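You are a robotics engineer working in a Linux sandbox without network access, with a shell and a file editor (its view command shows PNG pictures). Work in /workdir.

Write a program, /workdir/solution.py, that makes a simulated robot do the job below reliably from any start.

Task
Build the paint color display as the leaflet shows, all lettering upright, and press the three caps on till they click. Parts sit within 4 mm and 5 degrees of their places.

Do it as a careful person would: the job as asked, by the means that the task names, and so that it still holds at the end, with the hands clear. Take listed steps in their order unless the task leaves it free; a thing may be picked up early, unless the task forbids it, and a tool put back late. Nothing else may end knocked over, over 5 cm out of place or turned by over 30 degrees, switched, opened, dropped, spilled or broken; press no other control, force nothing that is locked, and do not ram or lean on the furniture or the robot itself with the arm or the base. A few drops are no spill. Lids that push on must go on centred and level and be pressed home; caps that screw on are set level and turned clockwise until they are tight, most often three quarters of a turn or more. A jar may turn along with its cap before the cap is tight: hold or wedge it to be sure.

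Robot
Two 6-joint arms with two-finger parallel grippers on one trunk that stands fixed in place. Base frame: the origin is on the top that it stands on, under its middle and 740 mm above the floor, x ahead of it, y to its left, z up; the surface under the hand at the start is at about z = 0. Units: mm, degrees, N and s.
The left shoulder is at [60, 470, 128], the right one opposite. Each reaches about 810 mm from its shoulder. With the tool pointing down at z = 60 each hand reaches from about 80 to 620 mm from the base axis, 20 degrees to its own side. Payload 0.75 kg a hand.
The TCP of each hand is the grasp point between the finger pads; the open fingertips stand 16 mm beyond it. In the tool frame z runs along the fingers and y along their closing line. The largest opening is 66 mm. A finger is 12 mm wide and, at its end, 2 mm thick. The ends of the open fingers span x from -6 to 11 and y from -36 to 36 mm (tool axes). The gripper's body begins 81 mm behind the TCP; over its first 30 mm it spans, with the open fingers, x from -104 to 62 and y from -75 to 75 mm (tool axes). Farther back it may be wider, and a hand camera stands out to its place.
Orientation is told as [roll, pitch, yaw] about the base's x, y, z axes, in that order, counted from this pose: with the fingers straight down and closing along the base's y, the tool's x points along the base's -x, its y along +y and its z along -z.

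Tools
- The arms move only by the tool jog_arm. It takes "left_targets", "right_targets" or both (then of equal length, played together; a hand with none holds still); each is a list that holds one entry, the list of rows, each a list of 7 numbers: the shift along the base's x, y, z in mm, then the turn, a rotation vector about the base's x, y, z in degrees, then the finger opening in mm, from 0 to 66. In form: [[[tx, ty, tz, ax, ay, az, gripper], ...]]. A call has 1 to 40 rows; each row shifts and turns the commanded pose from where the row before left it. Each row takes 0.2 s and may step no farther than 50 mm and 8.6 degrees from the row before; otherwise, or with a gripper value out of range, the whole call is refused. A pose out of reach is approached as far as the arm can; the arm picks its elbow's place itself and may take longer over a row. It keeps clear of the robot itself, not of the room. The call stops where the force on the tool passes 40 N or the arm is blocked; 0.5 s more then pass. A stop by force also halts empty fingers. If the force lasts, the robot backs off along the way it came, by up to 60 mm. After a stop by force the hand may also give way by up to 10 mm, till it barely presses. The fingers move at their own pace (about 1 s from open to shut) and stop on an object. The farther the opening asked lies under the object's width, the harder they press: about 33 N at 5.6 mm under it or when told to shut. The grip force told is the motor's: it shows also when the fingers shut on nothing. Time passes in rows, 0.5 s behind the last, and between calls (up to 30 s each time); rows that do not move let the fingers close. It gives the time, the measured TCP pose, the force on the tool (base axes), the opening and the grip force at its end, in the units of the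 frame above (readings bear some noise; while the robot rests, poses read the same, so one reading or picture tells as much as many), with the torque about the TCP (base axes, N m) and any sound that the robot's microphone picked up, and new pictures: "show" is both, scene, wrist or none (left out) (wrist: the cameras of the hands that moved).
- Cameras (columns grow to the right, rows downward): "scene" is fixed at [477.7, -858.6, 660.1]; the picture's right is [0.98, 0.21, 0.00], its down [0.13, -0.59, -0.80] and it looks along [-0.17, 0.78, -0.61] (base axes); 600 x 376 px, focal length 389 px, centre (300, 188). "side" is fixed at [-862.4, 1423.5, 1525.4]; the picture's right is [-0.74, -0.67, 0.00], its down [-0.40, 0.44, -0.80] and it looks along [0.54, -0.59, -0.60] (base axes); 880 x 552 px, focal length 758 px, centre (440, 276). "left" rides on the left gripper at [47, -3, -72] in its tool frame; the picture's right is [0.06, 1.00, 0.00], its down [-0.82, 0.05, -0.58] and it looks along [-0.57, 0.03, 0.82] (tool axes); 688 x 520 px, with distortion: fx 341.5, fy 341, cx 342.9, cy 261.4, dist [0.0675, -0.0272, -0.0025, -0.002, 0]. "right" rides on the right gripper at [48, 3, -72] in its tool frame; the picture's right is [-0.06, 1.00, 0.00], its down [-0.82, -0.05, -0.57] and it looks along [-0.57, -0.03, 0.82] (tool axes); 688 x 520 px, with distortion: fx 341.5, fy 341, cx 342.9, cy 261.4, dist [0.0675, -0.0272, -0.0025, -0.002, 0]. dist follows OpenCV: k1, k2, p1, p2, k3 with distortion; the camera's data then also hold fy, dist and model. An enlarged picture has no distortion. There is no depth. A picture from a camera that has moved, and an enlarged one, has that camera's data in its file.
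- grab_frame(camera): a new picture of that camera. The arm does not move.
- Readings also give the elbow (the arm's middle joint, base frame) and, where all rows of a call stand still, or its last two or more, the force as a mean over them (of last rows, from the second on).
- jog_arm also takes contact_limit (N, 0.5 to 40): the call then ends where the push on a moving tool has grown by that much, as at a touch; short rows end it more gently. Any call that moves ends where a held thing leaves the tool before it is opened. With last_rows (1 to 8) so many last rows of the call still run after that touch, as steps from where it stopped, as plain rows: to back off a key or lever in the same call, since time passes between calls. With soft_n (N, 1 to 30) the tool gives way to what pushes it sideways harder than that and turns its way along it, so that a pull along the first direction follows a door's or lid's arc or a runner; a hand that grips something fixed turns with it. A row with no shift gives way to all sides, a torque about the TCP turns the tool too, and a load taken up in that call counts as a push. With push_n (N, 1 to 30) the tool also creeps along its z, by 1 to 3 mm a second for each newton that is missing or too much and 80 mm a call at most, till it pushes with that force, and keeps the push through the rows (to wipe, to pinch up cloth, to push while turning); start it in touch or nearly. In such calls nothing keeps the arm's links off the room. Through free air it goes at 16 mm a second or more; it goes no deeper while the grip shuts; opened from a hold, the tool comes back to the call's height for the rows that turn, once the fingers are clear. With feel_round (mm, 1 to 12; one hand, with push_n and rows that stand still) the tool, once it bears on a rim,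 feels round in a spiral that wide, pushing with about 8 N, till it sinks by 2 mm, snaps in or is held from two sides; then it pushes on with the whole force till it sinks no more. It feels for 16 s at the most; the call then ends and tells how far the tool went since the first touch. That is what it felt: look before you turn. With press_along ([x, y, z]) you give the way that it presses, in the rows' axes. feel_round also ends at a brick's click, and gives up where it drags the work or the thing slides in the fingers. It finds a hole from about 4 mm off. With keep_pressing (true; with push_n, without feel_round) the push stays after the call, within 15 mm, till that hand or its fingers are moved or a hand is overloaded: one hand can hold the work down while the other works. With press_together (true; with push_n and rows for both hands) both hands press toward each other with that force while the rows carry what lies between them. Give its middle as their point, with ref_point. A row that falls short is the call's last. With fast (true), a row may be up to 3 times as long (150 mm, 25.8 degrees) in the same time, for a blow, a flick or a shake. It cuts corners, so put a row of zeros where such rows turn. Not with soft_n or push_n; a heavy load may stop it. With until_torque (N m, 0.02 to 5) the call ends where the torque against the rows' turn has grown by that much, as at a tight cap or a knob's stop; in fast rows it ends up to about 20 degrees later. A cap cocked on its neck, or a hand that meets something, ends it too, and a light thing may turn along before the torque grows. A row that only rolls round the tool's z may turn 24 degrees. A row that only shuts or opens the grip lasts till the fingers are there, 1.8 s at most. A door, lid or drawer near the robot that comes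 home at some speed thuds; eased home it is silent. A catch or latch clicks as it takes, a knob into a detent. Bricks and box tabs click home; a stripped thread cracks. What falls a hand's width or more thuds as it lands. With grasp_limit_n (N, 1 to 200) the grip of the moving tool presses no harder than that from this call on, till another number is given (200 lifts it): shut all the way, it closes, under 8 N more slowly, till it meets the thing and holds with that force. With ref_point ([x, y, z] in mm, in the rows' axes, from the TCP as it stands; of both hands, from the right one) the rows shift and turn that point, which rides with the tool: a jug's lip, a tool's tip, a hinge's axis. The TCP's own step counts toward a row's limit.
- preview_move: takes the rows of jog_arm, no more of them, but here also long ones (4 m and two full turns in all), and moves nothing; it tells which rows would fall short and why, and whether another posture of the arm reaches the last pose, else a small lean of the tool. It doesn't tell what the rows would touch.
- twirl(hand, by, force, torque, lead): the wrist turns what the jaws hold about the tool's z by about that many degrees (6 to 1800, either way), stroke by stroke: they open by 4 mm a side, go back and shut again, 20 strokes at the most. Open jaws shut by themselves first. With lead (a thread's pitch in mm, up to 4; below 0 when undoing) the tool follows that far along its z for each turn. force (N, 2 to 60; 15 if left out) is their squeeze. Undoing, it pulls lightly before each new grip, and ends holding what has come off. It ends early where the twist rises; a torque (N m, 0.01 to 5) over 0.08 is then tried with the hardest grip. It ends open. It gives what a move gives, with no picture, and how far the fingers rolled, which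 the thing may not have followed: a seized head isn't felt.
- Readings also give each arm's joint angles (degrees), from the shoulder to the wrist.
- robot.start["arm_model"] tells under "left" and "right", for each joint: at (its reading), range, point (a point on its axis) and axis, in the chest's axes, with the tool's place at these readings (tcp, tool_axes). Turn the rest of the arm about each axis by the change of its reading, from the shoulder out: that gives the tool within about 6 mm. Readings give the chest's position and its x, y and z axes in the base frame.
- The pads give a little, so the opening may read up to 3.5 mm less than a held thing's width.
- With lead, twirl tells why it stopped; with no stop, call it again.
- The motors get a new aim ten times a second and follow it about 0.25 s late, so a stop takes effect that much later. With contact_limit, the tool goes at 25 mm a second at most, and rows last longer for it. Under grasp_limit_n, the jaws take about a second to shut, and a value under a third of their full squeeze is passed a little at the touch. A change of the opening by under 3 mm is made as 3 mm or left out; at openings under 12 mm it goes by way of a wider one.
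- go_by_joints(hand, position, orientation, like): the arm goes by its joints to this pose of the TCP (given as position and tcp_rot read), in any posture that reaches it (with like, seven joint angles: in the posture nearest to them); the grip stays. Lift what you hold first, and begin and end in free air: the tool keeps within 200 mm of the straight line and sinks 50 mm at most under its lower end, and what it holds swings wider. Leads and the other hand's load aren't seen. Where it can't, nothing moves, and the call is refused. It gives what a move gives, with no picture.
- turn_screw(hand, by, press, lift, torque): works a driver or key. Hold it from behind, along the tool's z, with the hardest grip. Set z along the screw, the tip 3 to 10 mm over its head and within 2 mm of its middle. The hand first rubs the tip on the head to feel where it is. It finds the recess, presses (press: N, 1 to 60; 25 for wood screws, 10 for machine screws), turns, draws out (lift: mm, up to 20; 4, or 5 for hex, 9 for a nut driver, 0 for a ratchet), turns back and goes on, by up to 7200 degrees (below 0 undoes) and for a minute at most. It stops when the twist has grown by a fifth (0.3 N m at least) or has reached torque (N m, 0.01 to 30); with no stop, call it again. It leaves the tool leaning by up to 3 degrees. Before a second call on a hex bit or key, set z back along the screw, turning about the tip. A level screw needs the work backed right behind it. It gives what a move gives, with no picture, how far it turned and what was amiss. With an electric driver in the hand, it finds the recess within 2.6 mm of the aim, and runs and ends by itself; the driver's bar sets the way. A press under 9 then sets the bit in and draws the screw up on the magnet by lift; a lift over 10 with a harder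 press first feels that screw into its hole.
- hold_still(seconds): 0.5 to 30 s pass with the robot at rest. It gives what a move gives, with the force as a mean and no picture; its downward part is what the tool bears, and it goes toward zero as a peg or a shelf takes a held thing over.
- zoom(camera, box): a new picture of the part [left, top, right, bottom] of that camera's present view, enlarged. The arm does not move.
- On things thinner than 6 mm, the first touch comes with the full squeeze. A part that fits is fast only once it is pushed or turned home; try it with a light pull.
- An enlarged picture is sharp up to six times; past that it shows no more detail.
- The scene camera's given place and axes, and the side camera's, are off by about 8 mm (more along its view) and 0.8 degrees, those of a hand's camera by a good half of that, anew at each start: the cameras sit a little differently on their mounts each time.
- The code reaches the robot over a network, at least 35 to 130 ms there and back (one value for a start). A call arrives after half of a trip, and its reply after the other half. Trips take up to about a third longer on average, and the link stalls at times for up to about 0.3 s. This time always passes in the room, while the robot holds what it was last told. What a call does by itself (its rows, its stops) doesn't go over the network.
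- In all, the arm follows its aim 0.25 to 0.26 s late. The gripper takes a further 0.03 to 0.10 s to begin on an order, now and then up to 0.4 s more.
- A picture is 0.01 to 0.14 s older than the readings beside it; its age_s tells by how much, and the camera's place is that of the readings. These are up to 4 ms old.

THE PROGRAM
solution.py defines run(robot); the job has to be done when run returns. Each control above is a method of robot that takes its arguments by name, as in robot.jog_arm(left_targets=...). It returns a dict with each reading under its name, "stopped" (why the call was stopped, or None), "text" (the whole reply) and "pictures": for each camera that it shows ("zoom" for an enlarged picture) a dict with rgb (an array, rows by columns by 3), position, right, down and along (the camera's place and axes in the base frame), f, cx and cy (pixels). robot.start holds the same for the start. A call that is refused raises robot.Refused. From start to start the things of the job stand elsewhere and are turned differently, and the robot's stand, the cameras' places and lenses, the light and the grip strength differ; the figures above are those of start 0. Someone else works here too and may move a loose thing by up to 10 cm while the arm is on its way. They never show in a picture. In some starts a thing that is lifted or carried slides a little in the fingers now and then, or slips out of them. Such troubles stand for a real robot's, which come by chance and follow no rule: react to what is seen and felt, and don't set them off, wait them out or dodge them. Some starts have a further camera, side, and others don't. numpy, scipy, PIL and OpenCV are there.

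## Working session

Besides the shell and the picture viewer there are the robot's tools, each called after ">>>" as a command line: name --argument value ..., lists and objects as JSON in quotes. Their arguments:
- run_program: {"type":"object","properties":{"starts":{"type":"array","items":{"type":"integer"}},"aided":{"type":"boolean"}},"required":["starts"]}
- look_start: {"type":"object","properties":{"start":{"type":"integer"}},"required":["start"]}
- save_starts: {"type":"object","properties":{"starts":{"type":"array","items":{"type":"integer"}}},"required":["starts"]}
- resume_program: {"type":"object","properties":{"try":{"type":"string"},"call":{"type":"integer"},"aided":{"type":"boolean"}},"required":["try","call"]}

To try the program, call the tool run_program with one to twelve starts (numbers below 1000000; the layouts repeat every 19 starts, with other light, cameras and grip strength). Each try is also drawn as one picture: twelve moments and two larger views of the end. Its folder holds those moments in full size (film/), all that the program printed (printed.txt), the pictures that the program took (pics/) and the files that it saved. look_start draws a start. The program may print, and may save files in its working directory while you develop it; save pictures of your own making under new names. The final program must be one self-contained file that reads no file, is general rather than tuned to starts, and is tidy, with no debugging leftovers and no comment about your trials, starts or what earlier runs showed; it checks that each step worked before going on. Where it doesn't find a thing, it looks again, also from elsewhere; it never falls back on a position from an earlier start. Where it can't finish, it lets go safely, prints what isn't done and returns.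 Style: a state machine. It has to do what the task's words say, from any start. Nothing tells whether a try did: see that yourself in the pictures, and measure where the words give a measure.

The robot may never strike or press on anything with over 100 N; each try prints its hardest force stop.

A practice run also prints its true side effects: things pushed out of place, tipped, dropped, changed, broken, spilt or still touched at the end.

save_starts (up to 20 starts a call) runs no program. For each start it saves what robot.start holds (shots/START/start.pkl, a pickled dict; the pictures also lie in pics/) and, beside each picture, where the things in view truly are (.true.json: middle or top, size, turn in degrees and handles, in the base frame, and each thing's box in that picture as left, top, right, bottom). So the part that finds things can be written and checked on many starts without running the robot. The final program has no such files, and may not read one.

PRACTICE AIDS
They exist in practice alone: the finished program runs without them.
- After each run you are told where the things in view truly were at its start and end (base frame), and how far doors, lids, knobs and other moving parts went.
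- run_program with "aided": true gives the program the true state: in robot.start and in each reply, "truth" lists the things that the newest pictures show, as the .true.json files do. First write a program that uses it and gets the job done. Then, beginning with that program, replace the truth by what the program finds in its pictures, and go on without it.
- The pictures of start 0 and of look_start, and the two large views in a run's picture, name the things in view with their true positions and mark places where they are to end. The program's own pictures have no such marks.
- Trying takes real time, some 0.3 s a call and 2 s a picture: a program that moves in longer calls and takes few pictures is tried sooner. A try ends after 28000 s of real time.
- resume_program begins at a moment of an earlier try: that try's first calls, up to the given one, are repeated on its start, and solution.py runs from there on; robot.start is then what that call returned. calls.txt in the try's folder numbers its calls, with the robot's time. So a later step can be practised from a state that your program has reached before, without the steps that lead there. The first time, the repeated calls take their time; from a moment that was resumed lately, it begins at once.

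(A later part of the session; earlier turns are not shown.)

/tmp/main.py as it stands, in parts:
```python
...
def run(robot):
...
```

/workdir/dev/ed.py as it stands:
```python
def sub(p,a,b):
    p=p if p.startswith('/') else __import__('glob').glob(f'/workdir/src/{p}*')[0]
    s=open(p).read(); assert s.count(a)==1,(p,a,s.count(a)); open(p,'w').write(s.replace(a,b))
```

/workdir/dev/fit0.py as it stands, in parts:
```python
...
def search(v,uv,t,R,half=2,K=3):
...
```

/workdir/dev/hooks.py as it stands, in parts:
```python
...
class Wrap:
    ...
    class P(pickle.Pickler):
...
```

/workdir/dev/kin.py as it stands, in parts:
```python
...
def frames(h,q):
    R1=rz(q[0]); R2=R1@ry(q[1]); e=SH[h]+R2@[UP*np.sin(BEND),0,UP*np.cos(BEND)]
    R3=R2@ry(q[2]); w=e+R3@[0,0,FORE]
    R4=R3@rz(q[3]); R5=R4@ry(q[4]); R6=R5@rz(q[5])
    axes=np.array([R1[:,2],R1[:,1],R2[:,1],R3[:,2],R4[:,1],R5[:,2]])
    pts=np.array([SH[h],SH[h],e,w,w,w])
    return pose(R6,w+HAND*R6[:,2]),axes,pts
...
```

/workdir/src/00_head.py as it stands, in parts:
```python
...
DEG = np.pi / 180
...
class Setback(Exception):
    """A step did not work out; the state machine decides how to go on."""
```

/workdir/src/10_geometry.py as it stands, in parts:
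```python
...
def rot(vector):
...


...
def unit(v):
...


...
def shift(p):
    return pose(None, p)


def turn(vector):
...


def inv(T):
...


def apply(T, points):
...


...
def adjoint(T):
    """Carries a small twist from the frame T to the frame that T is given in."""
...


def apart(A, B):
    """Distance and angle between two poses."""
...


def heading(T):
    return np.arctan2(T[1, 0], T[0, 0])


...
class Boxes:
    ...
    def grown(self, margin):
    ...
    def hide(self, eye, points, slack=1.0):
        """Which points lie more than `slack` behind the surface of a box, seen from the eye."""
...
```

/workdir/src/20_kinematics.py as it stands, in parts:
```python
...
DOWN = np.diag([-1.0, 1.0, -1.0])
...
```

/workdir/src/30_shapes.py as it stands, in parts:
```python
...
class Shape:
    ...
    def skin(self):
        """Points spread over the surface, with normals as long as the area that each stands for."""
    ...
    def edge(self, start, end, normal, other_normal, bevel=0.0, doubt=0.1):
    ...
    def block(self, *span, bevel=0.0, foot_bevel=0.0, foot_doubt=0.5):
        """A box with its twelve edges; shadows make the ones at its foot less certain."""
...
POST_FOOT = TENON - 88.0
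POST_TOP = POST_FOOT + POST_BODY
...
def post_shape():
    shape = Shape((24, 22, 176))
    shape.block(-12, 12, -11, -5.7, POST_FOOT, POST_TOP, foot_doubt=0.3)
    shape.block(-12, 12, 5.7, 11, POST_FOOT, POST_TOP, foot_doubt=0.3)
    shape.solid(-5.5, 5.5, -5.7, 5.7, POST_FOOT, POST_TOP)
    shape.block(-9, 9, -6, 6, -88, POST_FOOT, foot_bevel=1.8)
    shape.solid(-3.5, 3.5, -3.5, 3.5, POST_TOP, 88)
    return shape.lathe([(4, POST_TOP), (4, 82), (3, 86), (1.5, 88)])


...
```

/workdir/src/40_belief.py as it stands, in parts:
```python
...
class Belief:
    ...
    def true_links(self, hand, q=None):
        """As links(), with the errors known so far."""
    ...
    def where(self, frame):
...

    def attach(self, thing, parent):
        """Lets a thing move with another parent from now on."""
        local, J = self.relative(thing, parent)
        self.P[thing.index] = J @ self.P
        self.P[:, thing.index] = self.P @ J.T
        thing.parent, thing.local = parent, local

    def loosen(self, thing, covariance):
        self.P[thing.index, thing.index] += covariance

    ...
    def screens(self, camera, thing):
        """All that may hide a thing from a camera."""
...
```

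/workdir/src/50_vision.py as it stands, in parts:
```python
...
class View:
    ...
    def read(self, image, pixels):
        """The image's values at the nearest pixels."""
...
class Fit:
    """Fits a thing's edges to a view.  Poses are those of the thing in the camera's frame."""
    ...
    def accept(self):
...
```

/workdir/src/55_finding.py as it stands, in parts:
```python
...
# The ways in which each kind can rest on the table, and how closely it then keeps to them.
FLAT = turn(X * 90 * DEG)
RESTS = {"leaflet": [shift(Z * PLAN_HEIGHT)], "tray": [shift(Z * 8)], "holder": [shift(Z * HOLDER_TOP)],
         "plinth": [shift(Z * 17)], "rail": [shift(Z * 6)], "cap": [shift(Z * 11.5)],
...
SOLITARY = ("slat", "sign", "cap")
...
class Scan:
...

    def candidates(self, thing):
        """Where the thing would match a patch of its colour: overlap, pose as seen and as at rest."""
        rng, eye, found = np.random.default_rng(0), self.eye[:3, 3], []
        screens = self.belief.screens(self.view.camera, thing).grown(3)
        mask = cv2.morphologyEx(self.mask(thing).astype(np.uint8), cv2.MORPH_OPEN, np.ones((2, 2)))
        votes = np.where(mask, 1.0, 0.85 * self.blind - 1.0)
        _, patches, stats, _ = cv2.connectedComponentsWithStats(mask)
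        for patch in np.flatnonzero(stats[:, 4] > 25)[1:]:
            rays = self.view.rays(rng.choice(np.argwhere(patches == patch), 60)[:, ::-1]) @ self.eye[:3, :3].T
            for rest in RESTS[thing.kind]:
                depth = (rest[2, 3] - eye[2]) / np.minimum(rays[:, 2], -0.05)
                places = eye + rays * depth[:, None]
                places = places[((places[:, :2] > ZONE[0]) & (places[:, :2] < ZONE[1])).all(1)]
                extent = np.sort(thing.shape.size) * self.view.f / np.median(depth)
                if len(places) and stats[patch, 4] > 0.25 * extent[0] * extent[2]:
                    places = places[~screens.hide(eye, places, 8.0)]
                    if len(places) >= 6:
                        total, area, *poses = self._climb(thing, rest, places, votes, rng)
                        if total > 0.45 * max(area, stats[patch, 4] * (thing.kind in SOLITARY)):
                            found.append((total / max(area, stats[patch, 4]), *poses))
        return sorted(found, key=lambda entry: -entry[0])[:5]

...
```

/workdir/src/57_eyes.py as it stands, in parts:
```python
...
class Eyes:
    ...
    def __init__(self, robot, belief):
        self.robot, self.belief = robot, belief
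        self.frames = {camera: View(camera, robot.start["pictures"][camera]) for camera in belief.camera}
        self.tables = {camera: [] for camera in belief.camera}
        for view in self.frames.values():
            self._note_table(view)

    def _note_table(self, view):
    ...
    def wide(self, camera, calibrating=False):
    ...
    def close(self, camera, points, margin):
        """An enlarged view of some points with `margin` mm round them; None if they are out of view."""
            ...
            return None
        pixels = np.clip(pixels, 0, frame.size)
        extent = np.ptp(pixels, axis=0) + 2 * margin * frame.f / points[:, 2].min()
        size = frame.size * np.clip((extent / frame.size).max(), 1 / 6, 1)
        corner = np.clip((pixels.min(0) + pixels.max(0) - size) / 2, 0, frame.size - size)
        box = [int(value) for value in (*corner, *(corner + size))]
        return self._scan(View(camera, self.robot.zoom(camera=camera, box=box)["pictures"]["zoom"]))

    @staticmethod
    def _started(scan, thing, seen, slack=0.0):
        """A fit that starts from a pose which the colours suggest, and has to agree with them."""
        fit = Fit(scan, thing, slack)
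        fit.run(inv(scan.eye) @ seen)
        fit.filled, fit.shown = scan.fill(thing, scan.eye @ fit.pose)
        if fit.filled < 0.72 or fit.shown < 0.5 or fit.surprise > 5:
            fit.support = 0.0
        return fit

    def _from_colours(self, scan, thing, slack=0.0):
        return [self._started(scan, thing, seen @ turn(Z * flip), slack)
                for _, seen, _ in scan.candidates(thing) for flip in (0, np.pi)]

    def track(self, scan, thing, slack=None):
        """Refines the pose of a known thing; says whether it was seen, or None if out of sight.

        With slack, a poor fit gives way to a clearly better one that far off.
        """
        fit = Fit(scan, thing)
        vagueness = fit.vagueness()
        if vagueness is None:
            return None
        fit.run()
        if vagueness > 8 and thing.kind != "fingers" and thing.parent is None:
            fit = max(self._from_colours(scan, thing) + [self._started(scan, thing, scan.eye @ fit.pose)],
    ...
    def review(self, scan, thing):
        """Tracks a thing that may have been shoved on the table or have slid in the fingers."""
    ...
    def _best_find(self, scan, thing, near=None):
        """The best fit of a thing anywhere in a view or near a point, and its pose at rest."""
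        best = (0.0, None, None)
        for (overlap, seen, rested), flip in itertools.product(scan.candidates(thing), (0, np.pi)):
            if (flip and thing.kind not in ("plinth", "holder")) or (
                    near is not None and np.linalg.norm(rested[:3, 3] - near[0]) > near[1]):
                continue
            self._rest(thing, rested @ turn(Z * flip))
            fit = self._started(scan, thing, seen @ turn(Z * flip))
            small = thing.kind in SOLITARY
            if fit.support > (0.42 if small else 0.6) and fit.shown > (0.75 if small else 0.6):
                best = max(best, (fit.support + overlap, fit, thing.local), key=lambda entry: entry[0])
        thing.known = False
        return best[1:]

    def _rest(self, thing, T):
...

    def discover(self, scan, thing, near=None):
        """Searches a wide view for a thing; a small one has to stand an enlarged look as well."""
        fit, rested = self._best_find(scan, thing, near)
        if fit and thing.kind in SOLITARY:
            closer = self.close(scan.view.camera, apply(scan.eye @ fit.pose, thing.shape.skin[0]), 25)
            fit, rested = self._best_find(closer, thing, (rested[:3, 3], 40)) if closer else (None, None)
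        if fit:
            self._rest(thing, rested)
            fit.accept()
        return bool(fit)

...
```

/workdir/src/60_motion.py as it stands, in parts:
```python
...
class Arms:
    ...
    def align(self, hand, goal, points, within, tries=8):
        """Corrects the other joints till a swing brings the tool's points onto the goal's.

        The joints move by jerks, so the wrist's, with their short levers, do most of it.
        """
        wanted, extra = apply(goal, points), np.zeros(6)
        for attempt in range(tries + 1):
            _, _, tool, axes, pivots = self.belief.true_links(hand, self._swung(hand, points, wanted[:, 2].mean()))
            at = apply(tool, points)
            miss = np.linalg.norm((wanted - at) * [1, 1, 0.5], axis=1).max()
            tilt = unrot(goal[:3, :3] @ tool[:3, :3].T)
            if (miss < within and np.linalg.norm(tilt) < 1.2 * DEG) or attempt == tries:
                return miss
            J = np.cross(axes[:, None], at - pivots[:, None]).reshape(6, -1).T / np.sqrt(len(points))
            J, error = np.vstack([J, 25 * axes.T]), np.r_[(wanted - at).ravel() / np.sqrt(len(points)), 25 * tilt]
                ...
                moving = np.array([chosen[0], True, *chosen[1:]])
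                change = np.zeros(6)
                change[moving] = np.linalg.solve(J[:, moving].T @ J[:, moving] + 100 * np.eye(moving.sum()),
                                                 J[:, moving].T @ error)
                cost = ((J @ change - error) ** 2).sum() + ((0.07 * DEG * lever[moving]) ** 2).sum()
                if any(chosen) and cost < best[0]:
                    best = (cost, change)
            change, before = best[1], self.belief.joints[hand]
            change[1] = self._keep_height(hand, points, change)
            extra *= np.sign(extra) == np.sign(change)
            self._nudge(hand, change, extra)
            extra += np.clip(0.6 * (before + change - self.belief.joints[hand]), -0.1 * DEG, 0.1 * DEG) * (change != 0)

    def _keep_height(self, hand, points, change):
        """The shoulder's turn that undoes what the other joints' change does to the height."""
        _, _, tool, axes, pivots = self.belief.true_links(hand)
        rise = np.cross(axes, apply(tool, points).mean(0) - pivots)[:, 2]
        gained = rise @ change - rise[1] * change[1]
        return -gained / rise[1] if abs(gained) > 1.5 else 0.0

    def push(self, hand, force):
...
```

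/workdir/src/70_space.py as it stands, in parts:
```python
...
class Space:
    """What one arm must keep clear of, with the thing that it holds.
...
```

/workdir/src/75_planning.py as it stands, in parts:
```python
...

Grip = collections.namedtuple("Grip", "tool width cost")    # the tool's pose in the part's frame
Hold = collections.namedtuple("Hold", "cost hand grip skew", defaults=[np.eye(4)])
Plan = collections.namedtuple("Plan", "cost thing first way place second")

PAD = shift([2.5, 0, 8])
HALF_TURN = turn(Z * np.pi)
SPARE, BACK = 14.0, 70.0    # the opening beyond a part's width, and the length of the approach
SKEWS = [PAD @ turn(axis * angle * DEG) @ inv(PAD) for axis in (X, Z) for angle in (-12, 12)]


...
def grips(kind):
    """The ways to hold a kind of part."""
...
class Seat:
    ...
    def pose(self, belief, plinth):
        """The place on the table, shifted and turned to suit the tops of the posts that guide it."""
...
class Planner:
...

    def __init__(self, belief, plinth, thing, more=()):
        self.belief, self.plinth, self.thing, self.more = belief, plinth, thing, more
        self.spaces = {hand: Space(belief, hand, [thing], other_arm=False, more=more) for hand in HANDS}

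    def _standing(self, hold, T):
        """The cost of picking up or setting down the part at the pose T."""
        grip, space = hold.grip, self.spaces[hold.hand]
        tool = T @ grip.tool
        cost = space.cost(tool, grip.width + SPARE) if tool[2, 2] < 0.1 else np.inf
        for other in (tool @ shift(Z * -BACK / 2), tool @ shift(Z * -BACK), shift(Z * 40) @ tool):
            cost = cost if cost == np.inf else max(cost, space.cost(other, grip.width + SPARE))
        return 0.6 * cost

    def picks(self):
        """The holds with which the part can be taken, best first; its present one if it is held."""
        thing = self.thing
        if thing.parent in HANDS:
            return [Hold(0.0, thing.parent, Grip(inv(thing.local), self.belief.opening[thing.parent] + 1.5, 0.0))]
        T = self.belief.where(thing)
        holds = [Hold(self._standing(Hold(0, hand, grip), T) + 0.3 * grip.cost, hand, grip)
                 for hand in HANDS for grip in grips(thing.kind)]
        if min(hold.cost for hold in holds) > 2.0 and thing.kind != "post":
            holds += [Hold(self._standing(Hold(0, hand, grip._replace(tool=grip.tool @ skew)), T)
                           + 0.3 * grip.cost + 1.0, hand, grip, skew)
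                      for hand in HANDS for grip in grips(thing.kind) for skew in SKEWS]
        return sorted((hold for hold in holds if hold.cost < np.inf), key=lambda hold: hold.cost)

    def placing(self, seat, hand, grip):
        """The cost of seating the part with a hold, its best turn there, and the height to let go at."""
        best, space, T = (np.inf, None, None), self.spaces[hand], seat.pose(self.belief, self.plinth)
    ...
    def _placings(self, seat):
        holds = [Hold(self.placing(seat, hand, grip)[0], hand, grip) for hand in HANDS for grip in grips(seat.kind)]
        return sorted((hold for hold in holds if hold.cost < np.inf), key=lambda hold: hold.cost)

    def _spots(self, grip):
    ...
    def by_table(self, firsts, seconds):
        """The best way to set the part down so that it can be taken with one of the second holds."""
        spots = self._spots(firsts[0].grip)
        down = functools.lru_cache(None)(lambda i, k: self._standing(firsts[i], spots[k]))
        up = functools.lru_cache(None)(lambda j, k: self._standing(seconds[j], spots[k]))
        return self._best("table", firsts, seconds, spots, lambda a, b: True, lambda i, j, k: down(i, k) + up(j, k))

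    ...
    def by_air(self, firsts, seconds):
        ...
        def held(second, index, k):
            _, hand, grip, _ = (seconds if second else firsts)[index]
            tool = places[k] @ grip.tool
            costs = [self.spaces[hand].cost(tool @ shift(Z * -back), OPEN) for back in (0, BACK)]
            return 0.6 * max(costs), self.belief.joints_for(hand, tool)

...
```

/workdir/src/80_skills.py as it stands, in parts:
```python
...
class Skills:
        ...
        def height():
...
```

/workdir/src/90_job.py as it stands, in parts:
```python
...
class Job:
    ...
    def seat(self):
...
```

```bash
cd /workdir; cat > /tmp/e.py <<'E'
exec(open('/workdir/dev/ed.py').read())
sub('10','''def heading(T):
    return np.arctan2(T[1, 0], T[0, 0])
''','''def about_face(T):
    """A pose turned by half a turn about the vertical through its origin."""
    return pose(rot(Z * np.pi) @ T[:3, :3], T[:3, 3])
''')
sub('30','''    shape.block(-12, 12, -11, -5.7, POST_FOOT, POST_TOP, foot_doubt=0.3)
    shape.block(-12, 12, 5.7, 11, POST_FOOT, POST_TOP, foot_doubt=0.3)
''','''    shape.block(-12, 12, -11, -5.7, POST_FOOT, POST_TOP, bevel=0.2, foot_doubt=0.3)
    shape.block(-12, 12, 5.7, 11, POST_FOOT, POST_TOP, bevel=0.2, foot_doubt=0.3)
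    shape.edges = [edge for edge in shape.edges if 11 in abs(edge[[1, 4]])]
''')
sub('40','''    def loosen(self, thing, covariance):''','''    def turn_round(self, thing, T):
        """Turns a thing by T into another pose in which it looks much the same."""
        A = adjoint(inv(T))
        self.P[thing.index] = A @ self.P[thing.index]
        self.P[:, thing.index] = self.P[:, thing.index] @ A.T
        thing.local = thing.local @ T

    def lose(self, thing):
        """Forgets where a thing is; its last pose stays as a hint for the search."""
        thing.parent, thing.local, thing.known = None, self.where(thing), False

    def loosen(self, thing, covariance):''')
s=open('/workdir/src/40_belief.py').read()
i=s.index('    def attach('); j=s.index('    def turn_round('); open('/workdir/src/40_belief.py','w').write(s[:i]+s[j:])
sub('55','''FLAT = turn(X * 90 * DEG)
''','''FLAT, HALF_TURN = turn(X * 90 * DEG), turn(Z * np.pi)
''')
sub('55','''    def candidates(self, thing):''','''    def lettering(self, thing):
        """1 if a part's lettering shows upright, -1 if upside down, 0 if it cannot be made out.

        The lettering is a band of fine contrast that lies toward the upper edge of either face.
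        """
        T, view = self.belief.where(thing), self.view
        eye = apply(inv(T), self.eye[:3, 3])
        x, z = np.meshgrid(np.arange(-32, 32, 0.4), [-6, -5, -4, -3, 3, 4, 5, 6])
        points = apply(T, np.c_[x.ravel(), np.full(x.size, np.sign(eye[1]) * thing.shape.size[1] / 2), z.ravel()])
        pixels = view.pixels(apply(inv(self.eye), points))
        hidden = self.belief.screens(view.camera, thing).grown(3).hide(self.eye[:3, 3], points, 5.0)
        usable = (view.read(view.valid, pixels) & ~hidden).reshape(x.shape).all(0)
        usable = usable[1:] & usable[:-1]
        if abs(unit(eye)[1]) < 0.4 or usable.mean() < 0.3 or view.f / np.linalg.norm(eye) < 2:
            return 0
        tones = cv2.remap(view.tones, pixels.reshape(*x.shape, 2).astype(np.float32), None, cv2.INTER_LINEAR)
        lower, upper = (np.diff(tones.mean(2))[:, usable] ** 2).reshape(2, -1).mean(1) + 1e-3
        return int(upper > 3 * lower) - int(lower > 3 * upper)

    def candidates(self, thing):''')
sub('57','''        for view in self.frames.values():
            self._note_table(view)
''','''        self.fronts = {thing: 0.0 for thing in belief.things if thing.kind in ("plinth", "holder")}
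        for view in self.frames.values():
            self._note_table(view)
''')
sub('57','''        return [self._started(scan, thing, seen @ turn(Z * flip), slack)
                for _, seen, _ in scan.candidates(thing) for flip in (0, np.pi)]
''','''        return [self._started(scan, thing, self._nearest_twin(thing, seen), slack)
                for _, seen, _ in scan.candidates(thing)]

    def _nearest_twin(self, thing, T):
        """Of the poses in which a thing looks as in T, the one nearest to its believed pose."""
        believed = self.belief.where(thing)
        if thing.kind == "cap":
            return pose(believed[:3, :3], T[:3, 3])
        return min((T @ turn(axis * np.pi) for axis in (0 * X, X, Y, Z)), key=lambda twin: apart(twin, believed)[1])
''')
sub('57','''        for (overlap, seen, rested), flip in itertools.product(scan.candidates(thing), (0, np.pi)):
            if (flip and thing.kind not in ("plinth", "holder")) or (
                    near is not None and np.linalg.norm(rested[:3, 3] - near[0]) > near[1]):
                continue
            self._rest(thing, rested @ turn(Z * flip))
            fit = self._started(scan, thing, seen @ turn(Z * flip))
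''','''        candidates = scan.candidates(thing)
        if thing.kind in ("plinth", "holder", "post"):
            candidates += [(overlap, about_face(seen), about_face(rested)) for overlap, seen, rested in candidates]
        for overlap, seen, rested in candidates:
            if near is not None and np.linalg.norm(rested[:3, 3] - near[0]) > near[1]:
                continue
            self._rest(thing, rested)
            fit = self._started(scan, thing, seen)
''')
s=open('/workdir/src/57_eyes.py').read(); i=s.index('    def discover(')
s=s[:i]+'''    def discover(self, scan, thing):
        """Searches a wide view for a thing; a small one has to stand an enlarged look as well."""
        hint = thing.local
        fit, rested = self._best_find(scan, thing)
        if fit and thing.kind in SOLITARY:
            closer = self.close(scan.view.camera, apply(scan.eye @ fit.pose, thing.shape.skin[0]), 25)
            fit, rested = self._best_find(closer, thing, (rested[:3, 3], 40)) if closer else (None, None)
        if not fit:
            thing.local = hint
            return
        self._rest(thing, rested)
        fit.accept()
        for content in self.belief.things:
            content.known |= content.parent is thing

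    def _check_front(self, scan, fixture):
        """Turns a fixture round if its slots and contents fit better that way, over all views."""
        parts, hits = [thing for thing in self.belief.things if fixture in (thing, thing.parent)], []
        for _ in range(2):
            fits = [Fit(scan, part) for part in parts]
            hits.append(sum((fit.run() - 0.35) * fit.count for fit in fits))
            self.belief.turn_round(fixture, HALF_TURN)
        self.fronts[fixture] += hits[0] - hits[1]
        if self.fronts[fixture] < 0:
            self.fronts[fixture] *= -1
            self.belief.turn_round(fixture, HALF_TURN)

    def read_upright(self, scan, thing):
        """Puts right which edge of a lettered part is the upper one; says whether that showed."""
        verdict = scan.lettering(thing)
        if verdict < 0:
            self.belief.turn_round(thing, turn(Y * np.pi))
        return verdict != 0

    def study(self, camera, calibrating=False):
        """Tracks the known things in a wide view and searches it for the others.

        Gives the scan and the things that should have shown in it but did not.
        """
        scan, things = self.wide(camera, calibrating), self.belief.things
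        for fixture, evidence in self.fronts.items():
            if fixture.known and evidence < 150:
                self._check_front(scan, fixture)
        waiting = [thing for thing in things if thing.known and thing.parent not in HANDS]
        waiting = [thing for thing in waiting if thing.kind == "rail" or self.track(scan, thing) is False]
        unseen = [thing for thing in waiting if self.review(scan, thing) is False]
        for thing in things:
            if not thing.known and thing.parent is None:
                self.discover(scan, thing)
        return scan, unseen
'''
open('/workdir/src/57_eyes.py','w').write(s)

sub('60','''        wanted, extra = apply(goal, points), np.zeros(6)
''','''        wanted, extra, level = apply(goal, points), np.zeros(6), apply(self.belief.tool(hand), points)[:, 2].mean()
''')
sub('60','self._keep_height(hand, points, change)','self._keep_height(hand, points, change, level)')
sub('60','''    def _keep_height(self, hand, points, change):
        """The shoulder's turn that undoes what the other joints' change does to the height."""
        _, _, tool, axes, pivots = self.belief.true_links(hand)
        rise = np.cross(axes, apply(tool, points).mean(0) - pivots)[:, 2]
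        gained = rise @ change - rise[1] * change[1]
        return -gained / rise[1] if abs(gained) > 1.5 else 0.0
''','''    def _keep_height(self, hand, points, change, level):
        """The shoulder's turn that keeps the points near a level while the other joints change."""
        _, _, tool, axes, pivots = self.belief.true_links(hand)
        middle = apply(tool, points).mean(0)
        rise = np.cross(axes, middle - pivots)[:, 2]
        gained = middle[2] - level + rise @ change - rise[1] * change[1]
        return 0.0 if -2 < gained < 3 else -gained / rise[1]
''')

sub('75','''Hold = collections.namedtuple("Hold", "cost hand grip skew", defaults=[np.eye(4)])
Plan = collections.namedtuple("Plan", "cost thing first way place second")

PAD = shift([2.5, 0, 8])
HALF_TURN = turn(Z * np.pi)
SPARE, BACK = 14.0, 70.0    # the opening beyond a part's width, and the length of the approach
SKEWS = [PAD @ turn(axis * angle * DEG) @ inv(PAD) for axis in (X, Z) for angle in (-12, 12)]
''','''Hold = collections.namedtuple("Hold", "cost hand grip skew spare", defaults=[np.eye(4), SPARE])
Plan = collections.namedtuple("Plan", "cost thing first way place second")

# Where room is short, the hand comes askew, off centre or less wide open; the grip puts that right.
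SQUEEZES = ([(PAD @ turn(axis * angle * DEG) @ inv(PAD), SPARE) for axis in (X, Z) for angle in (-12, 12)]
            + [(shift(Y * 4), SPARE), (shift(Y * -4), SPARE), (np.eye(4), 7.0)])
''')
sub('75','''Grip = collections''','''PAD, FINGERTIP = shift([2.5, 0, 8]), shift([2.5, 0, 16])
SPARE, BACK = 14.0, 70.0    # the opening beyond a part's width, and the length of the approach

Grip = collections''')
sub('75','''    def __init__(self, belief, plinth, thing, more=()):
        self.belief, self.plinth, self.thing, self.more = belief, plinth, thing, more
        self.spaces = {hand: Space(belief, hand, [thing], other_arm=False, more=more) for hand in HANDS}
''','''    def __init__(self, belief, plinth, thing, more=(), without=(), failed=()):
        self.belief, self.plinth, self.thing, self.failed = belief, plinth, thing, failed
        self.spaces = {hand: Space(belief, hand, [thing, *without], other_arm=False, more=more) for hand in HANDS}

    @staticmethod
    def _alike(hold, other):
        far, turned = apart(hold.grip.tool, other.grip.tool)
        return hold.hand == other.hand and far < 15 and turned < 20 * DEG

    def _sorted(self, holds):
        """The possible holds, best first; those like one that has failed count as worse."""
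        holds = [hold._replace(cost=hold.cost + sum(self._alike(hold, other) for other in self.failed))
                 for hold in holds if hold.cost < np.inf]
        return sorted(holds, key=lambda hold: hold.cost)
''')
sub('75','''        grip, space = hold.grip, self.spaces[hold.hand]
        tool = T @ grip.tool
        cost = space.cost(tool, grip.width + SPARE) if tool[2, 2] < 0.1 else np.inf
        for other in (tool @ shift(Z * -BACK / 2), tool @ shift(Z * -BACK), shift(Z * 40) @ tool):
            cost = cost if cost == np.inf else max(cost, space.cost(other, grip.width + SPARE))
        return 0.6 * cost
''','''        space, tool, opening = self.spaces[hold.hand], T @ hold.grip.tool @ hold.skew, hold.grip.width + hold.spare
        cost = space.cost(tool, opening) if tool[2, 2] < 0.1 else np.inf
        for other in (tool @ shift(Z * -BACK / 2), tool @ shift(Z * -BACK), shift(Z * 40) @ tool):
            cost = cost if cost == np.inf else max(cost, space.cost(other, opening))
        return 0.6 * cost
''')
sub('75','''        T = self.belief.where(thing)
        holds = [Hold(self._standing(Hold(0, hand, grip), T) + 0.3 * grip.cost, hand, grip)
                 for hand in HANDS for grip in grips(thing.kind)]
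        if min(hold.cost for hold in holds) > 2.0 and thing.kind != "post":
            holds += [Hold(self._standing(Hold(0, hand, grip._replace(tool=grip.tool @ skew)), T)
                           + 0.3 * grip.cost + 1.0, hand, grip, skew)
                      for hand in HANDS for grip in grips(thing.kind) for skew in SKEWS]
        return sorted((hold for hold in holds if hold.cost < np.inf), key=lambda hold: hold.cost)
''','''        T = self.belief.where(thing)

        def rated(holds):
            return self._sorted(hold._replace(cost=hold.cost + self._standing(hold, T)) for hold in holds)

        plain = [Hold(0.3 * grip.cost, hand, grip) for hand in HANDS for grip in grips(thing.kind)]
        holds = rated(plain)
        if (not holds or holds[0].cost > 1.8) and thing.parent is None:
            holds += rated(Hold(hold.cost + 1.0, hold.hand, hold.grip, *squeeze) for hold in plain for squeeze in SQUEEZES)
        return sorted(holds, key=lambda hold: hold.cost)
''')
sub('75','''        holds = [Hold(self.placing(seat, hand, grip)[0], hand, grip) for hand in HANDS for grip in grips(seat.kind)]
        return sorted((hold for hold in holds if hold.cost < np.inf), key=lambda hold: hold.cost)
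''','''        return self._sorted(Hold(self.placing(seat, hand, grip)[0], hand, grip)
                            for hand in HANDS for grip in grips(seat.kind))

    def pressing(self, spot, depth):
        """The best hand and pose for pressing a spot down with the shut fingertips."""
        best = (np.inf, None, None)
        for hand, yaw, pitch in itertools.product(HANDS, range(0, 360, 15), (0, 15, 30, 45)):
            tool = pose(rot(Z * yaw * DEG) @ rot(Y * pitch * DEG) @ DOWN, spot) @ inv(FINGERTIP)
            cost = max(self.spaces[hand].cost(shift(Z * height) @ tool, 0.0) for height in (25, 0, -depth))
            best = min(best, (cost + pitch / 40, hand, tool), key=lambda entry: entry[0])
        if best[0] == np.inf:
            raise Setback(f"no way to press on the {self.thing.name}")
        return best[1:]
''')
sub('75','''            _, hand, grip, _ = (seconds if second else firsts)[index]
''','''            hand, grip = (seconds if second else firsts)[index][1:3]
''')
sub('75','''    @staticmethod
    def _varied(holds, count):
        """The best holds of each hand, leaving out near twins."""
        chosen = []
        for hold in holds:
            same = [apart(hold.grip.tool, other.grip.tool) for other in chosen if other.hand == hold.hand]
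            if len(same) < count and all(far > 15 or turned > 20 * DEG for far, turned in same):
                chosen.append(hold)
        return chosen

    def aside(self):
        """The best plan that puts the part down where it is in nobody's way."""
        picks = self._varied(self.picks(), 12)
        if not picks:
            return Plan(np.inf, self.thing, None, "table", None, None)
        return self.by_table(picks, [Hold(grip.cost, hand, grip) for hand in HANDS
                                     for grip in grips(self.thing.kind) if grip.cost in (0.0, 1.0)])
''','''    def _varied(self, holds, count):
        """The best holds of each hand, leaving out near twins."""
        chosen = []
        for hold in holds:
            same = [other for other in chosen if other.hand == hold.hand]
            if len(same) < count and not any(self._alike(hold, other) for other in same):
                chosen.append(hold)
        return chosen

    def aside(self, picks):
        """The best plan that puts the part down where it is in nobody's way."""
        if not picks:
            return Plan(np.inf, self.thing, None, "table", None, None)
        return self.by_table(self._varied(picks, 12), [Hold(0.0, hand, grip) for hand in HANDS
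                                                       for grip in grips(self.thing.kind) if grip.cost in (0.0, 1.0)])
''')
sub('75','''        down = functools.lru_cache(None)(lambda i, k: self._standing(firsts[i], spots[k]))
''','''        down = functools.lru_cache(None)(lambda i, k: self._standing(Hold(*firsts[i][:3]), spots[k]))
''')
E
python /tmp/e.py; grep -n "heading\|attach" src/*.py dev/*.py | cut -c1-120
```

```text
src/55_finding.py:131:        """Searches place, heading and range for the most votes; gives votes, area and poses."""
dev/cmp.py:11:        rows.append((t.name,d,0 if t.kind=='cap' else (heading(T)/DEG-x['yaw']+per/2)%per-per/2,np.degrees
dev/mkbel.py:22:    print(s,[(t.name,np.round(t.local[:3,3]).tolist(),round(heading(t.local)/DEG)) if t.known else None 
```

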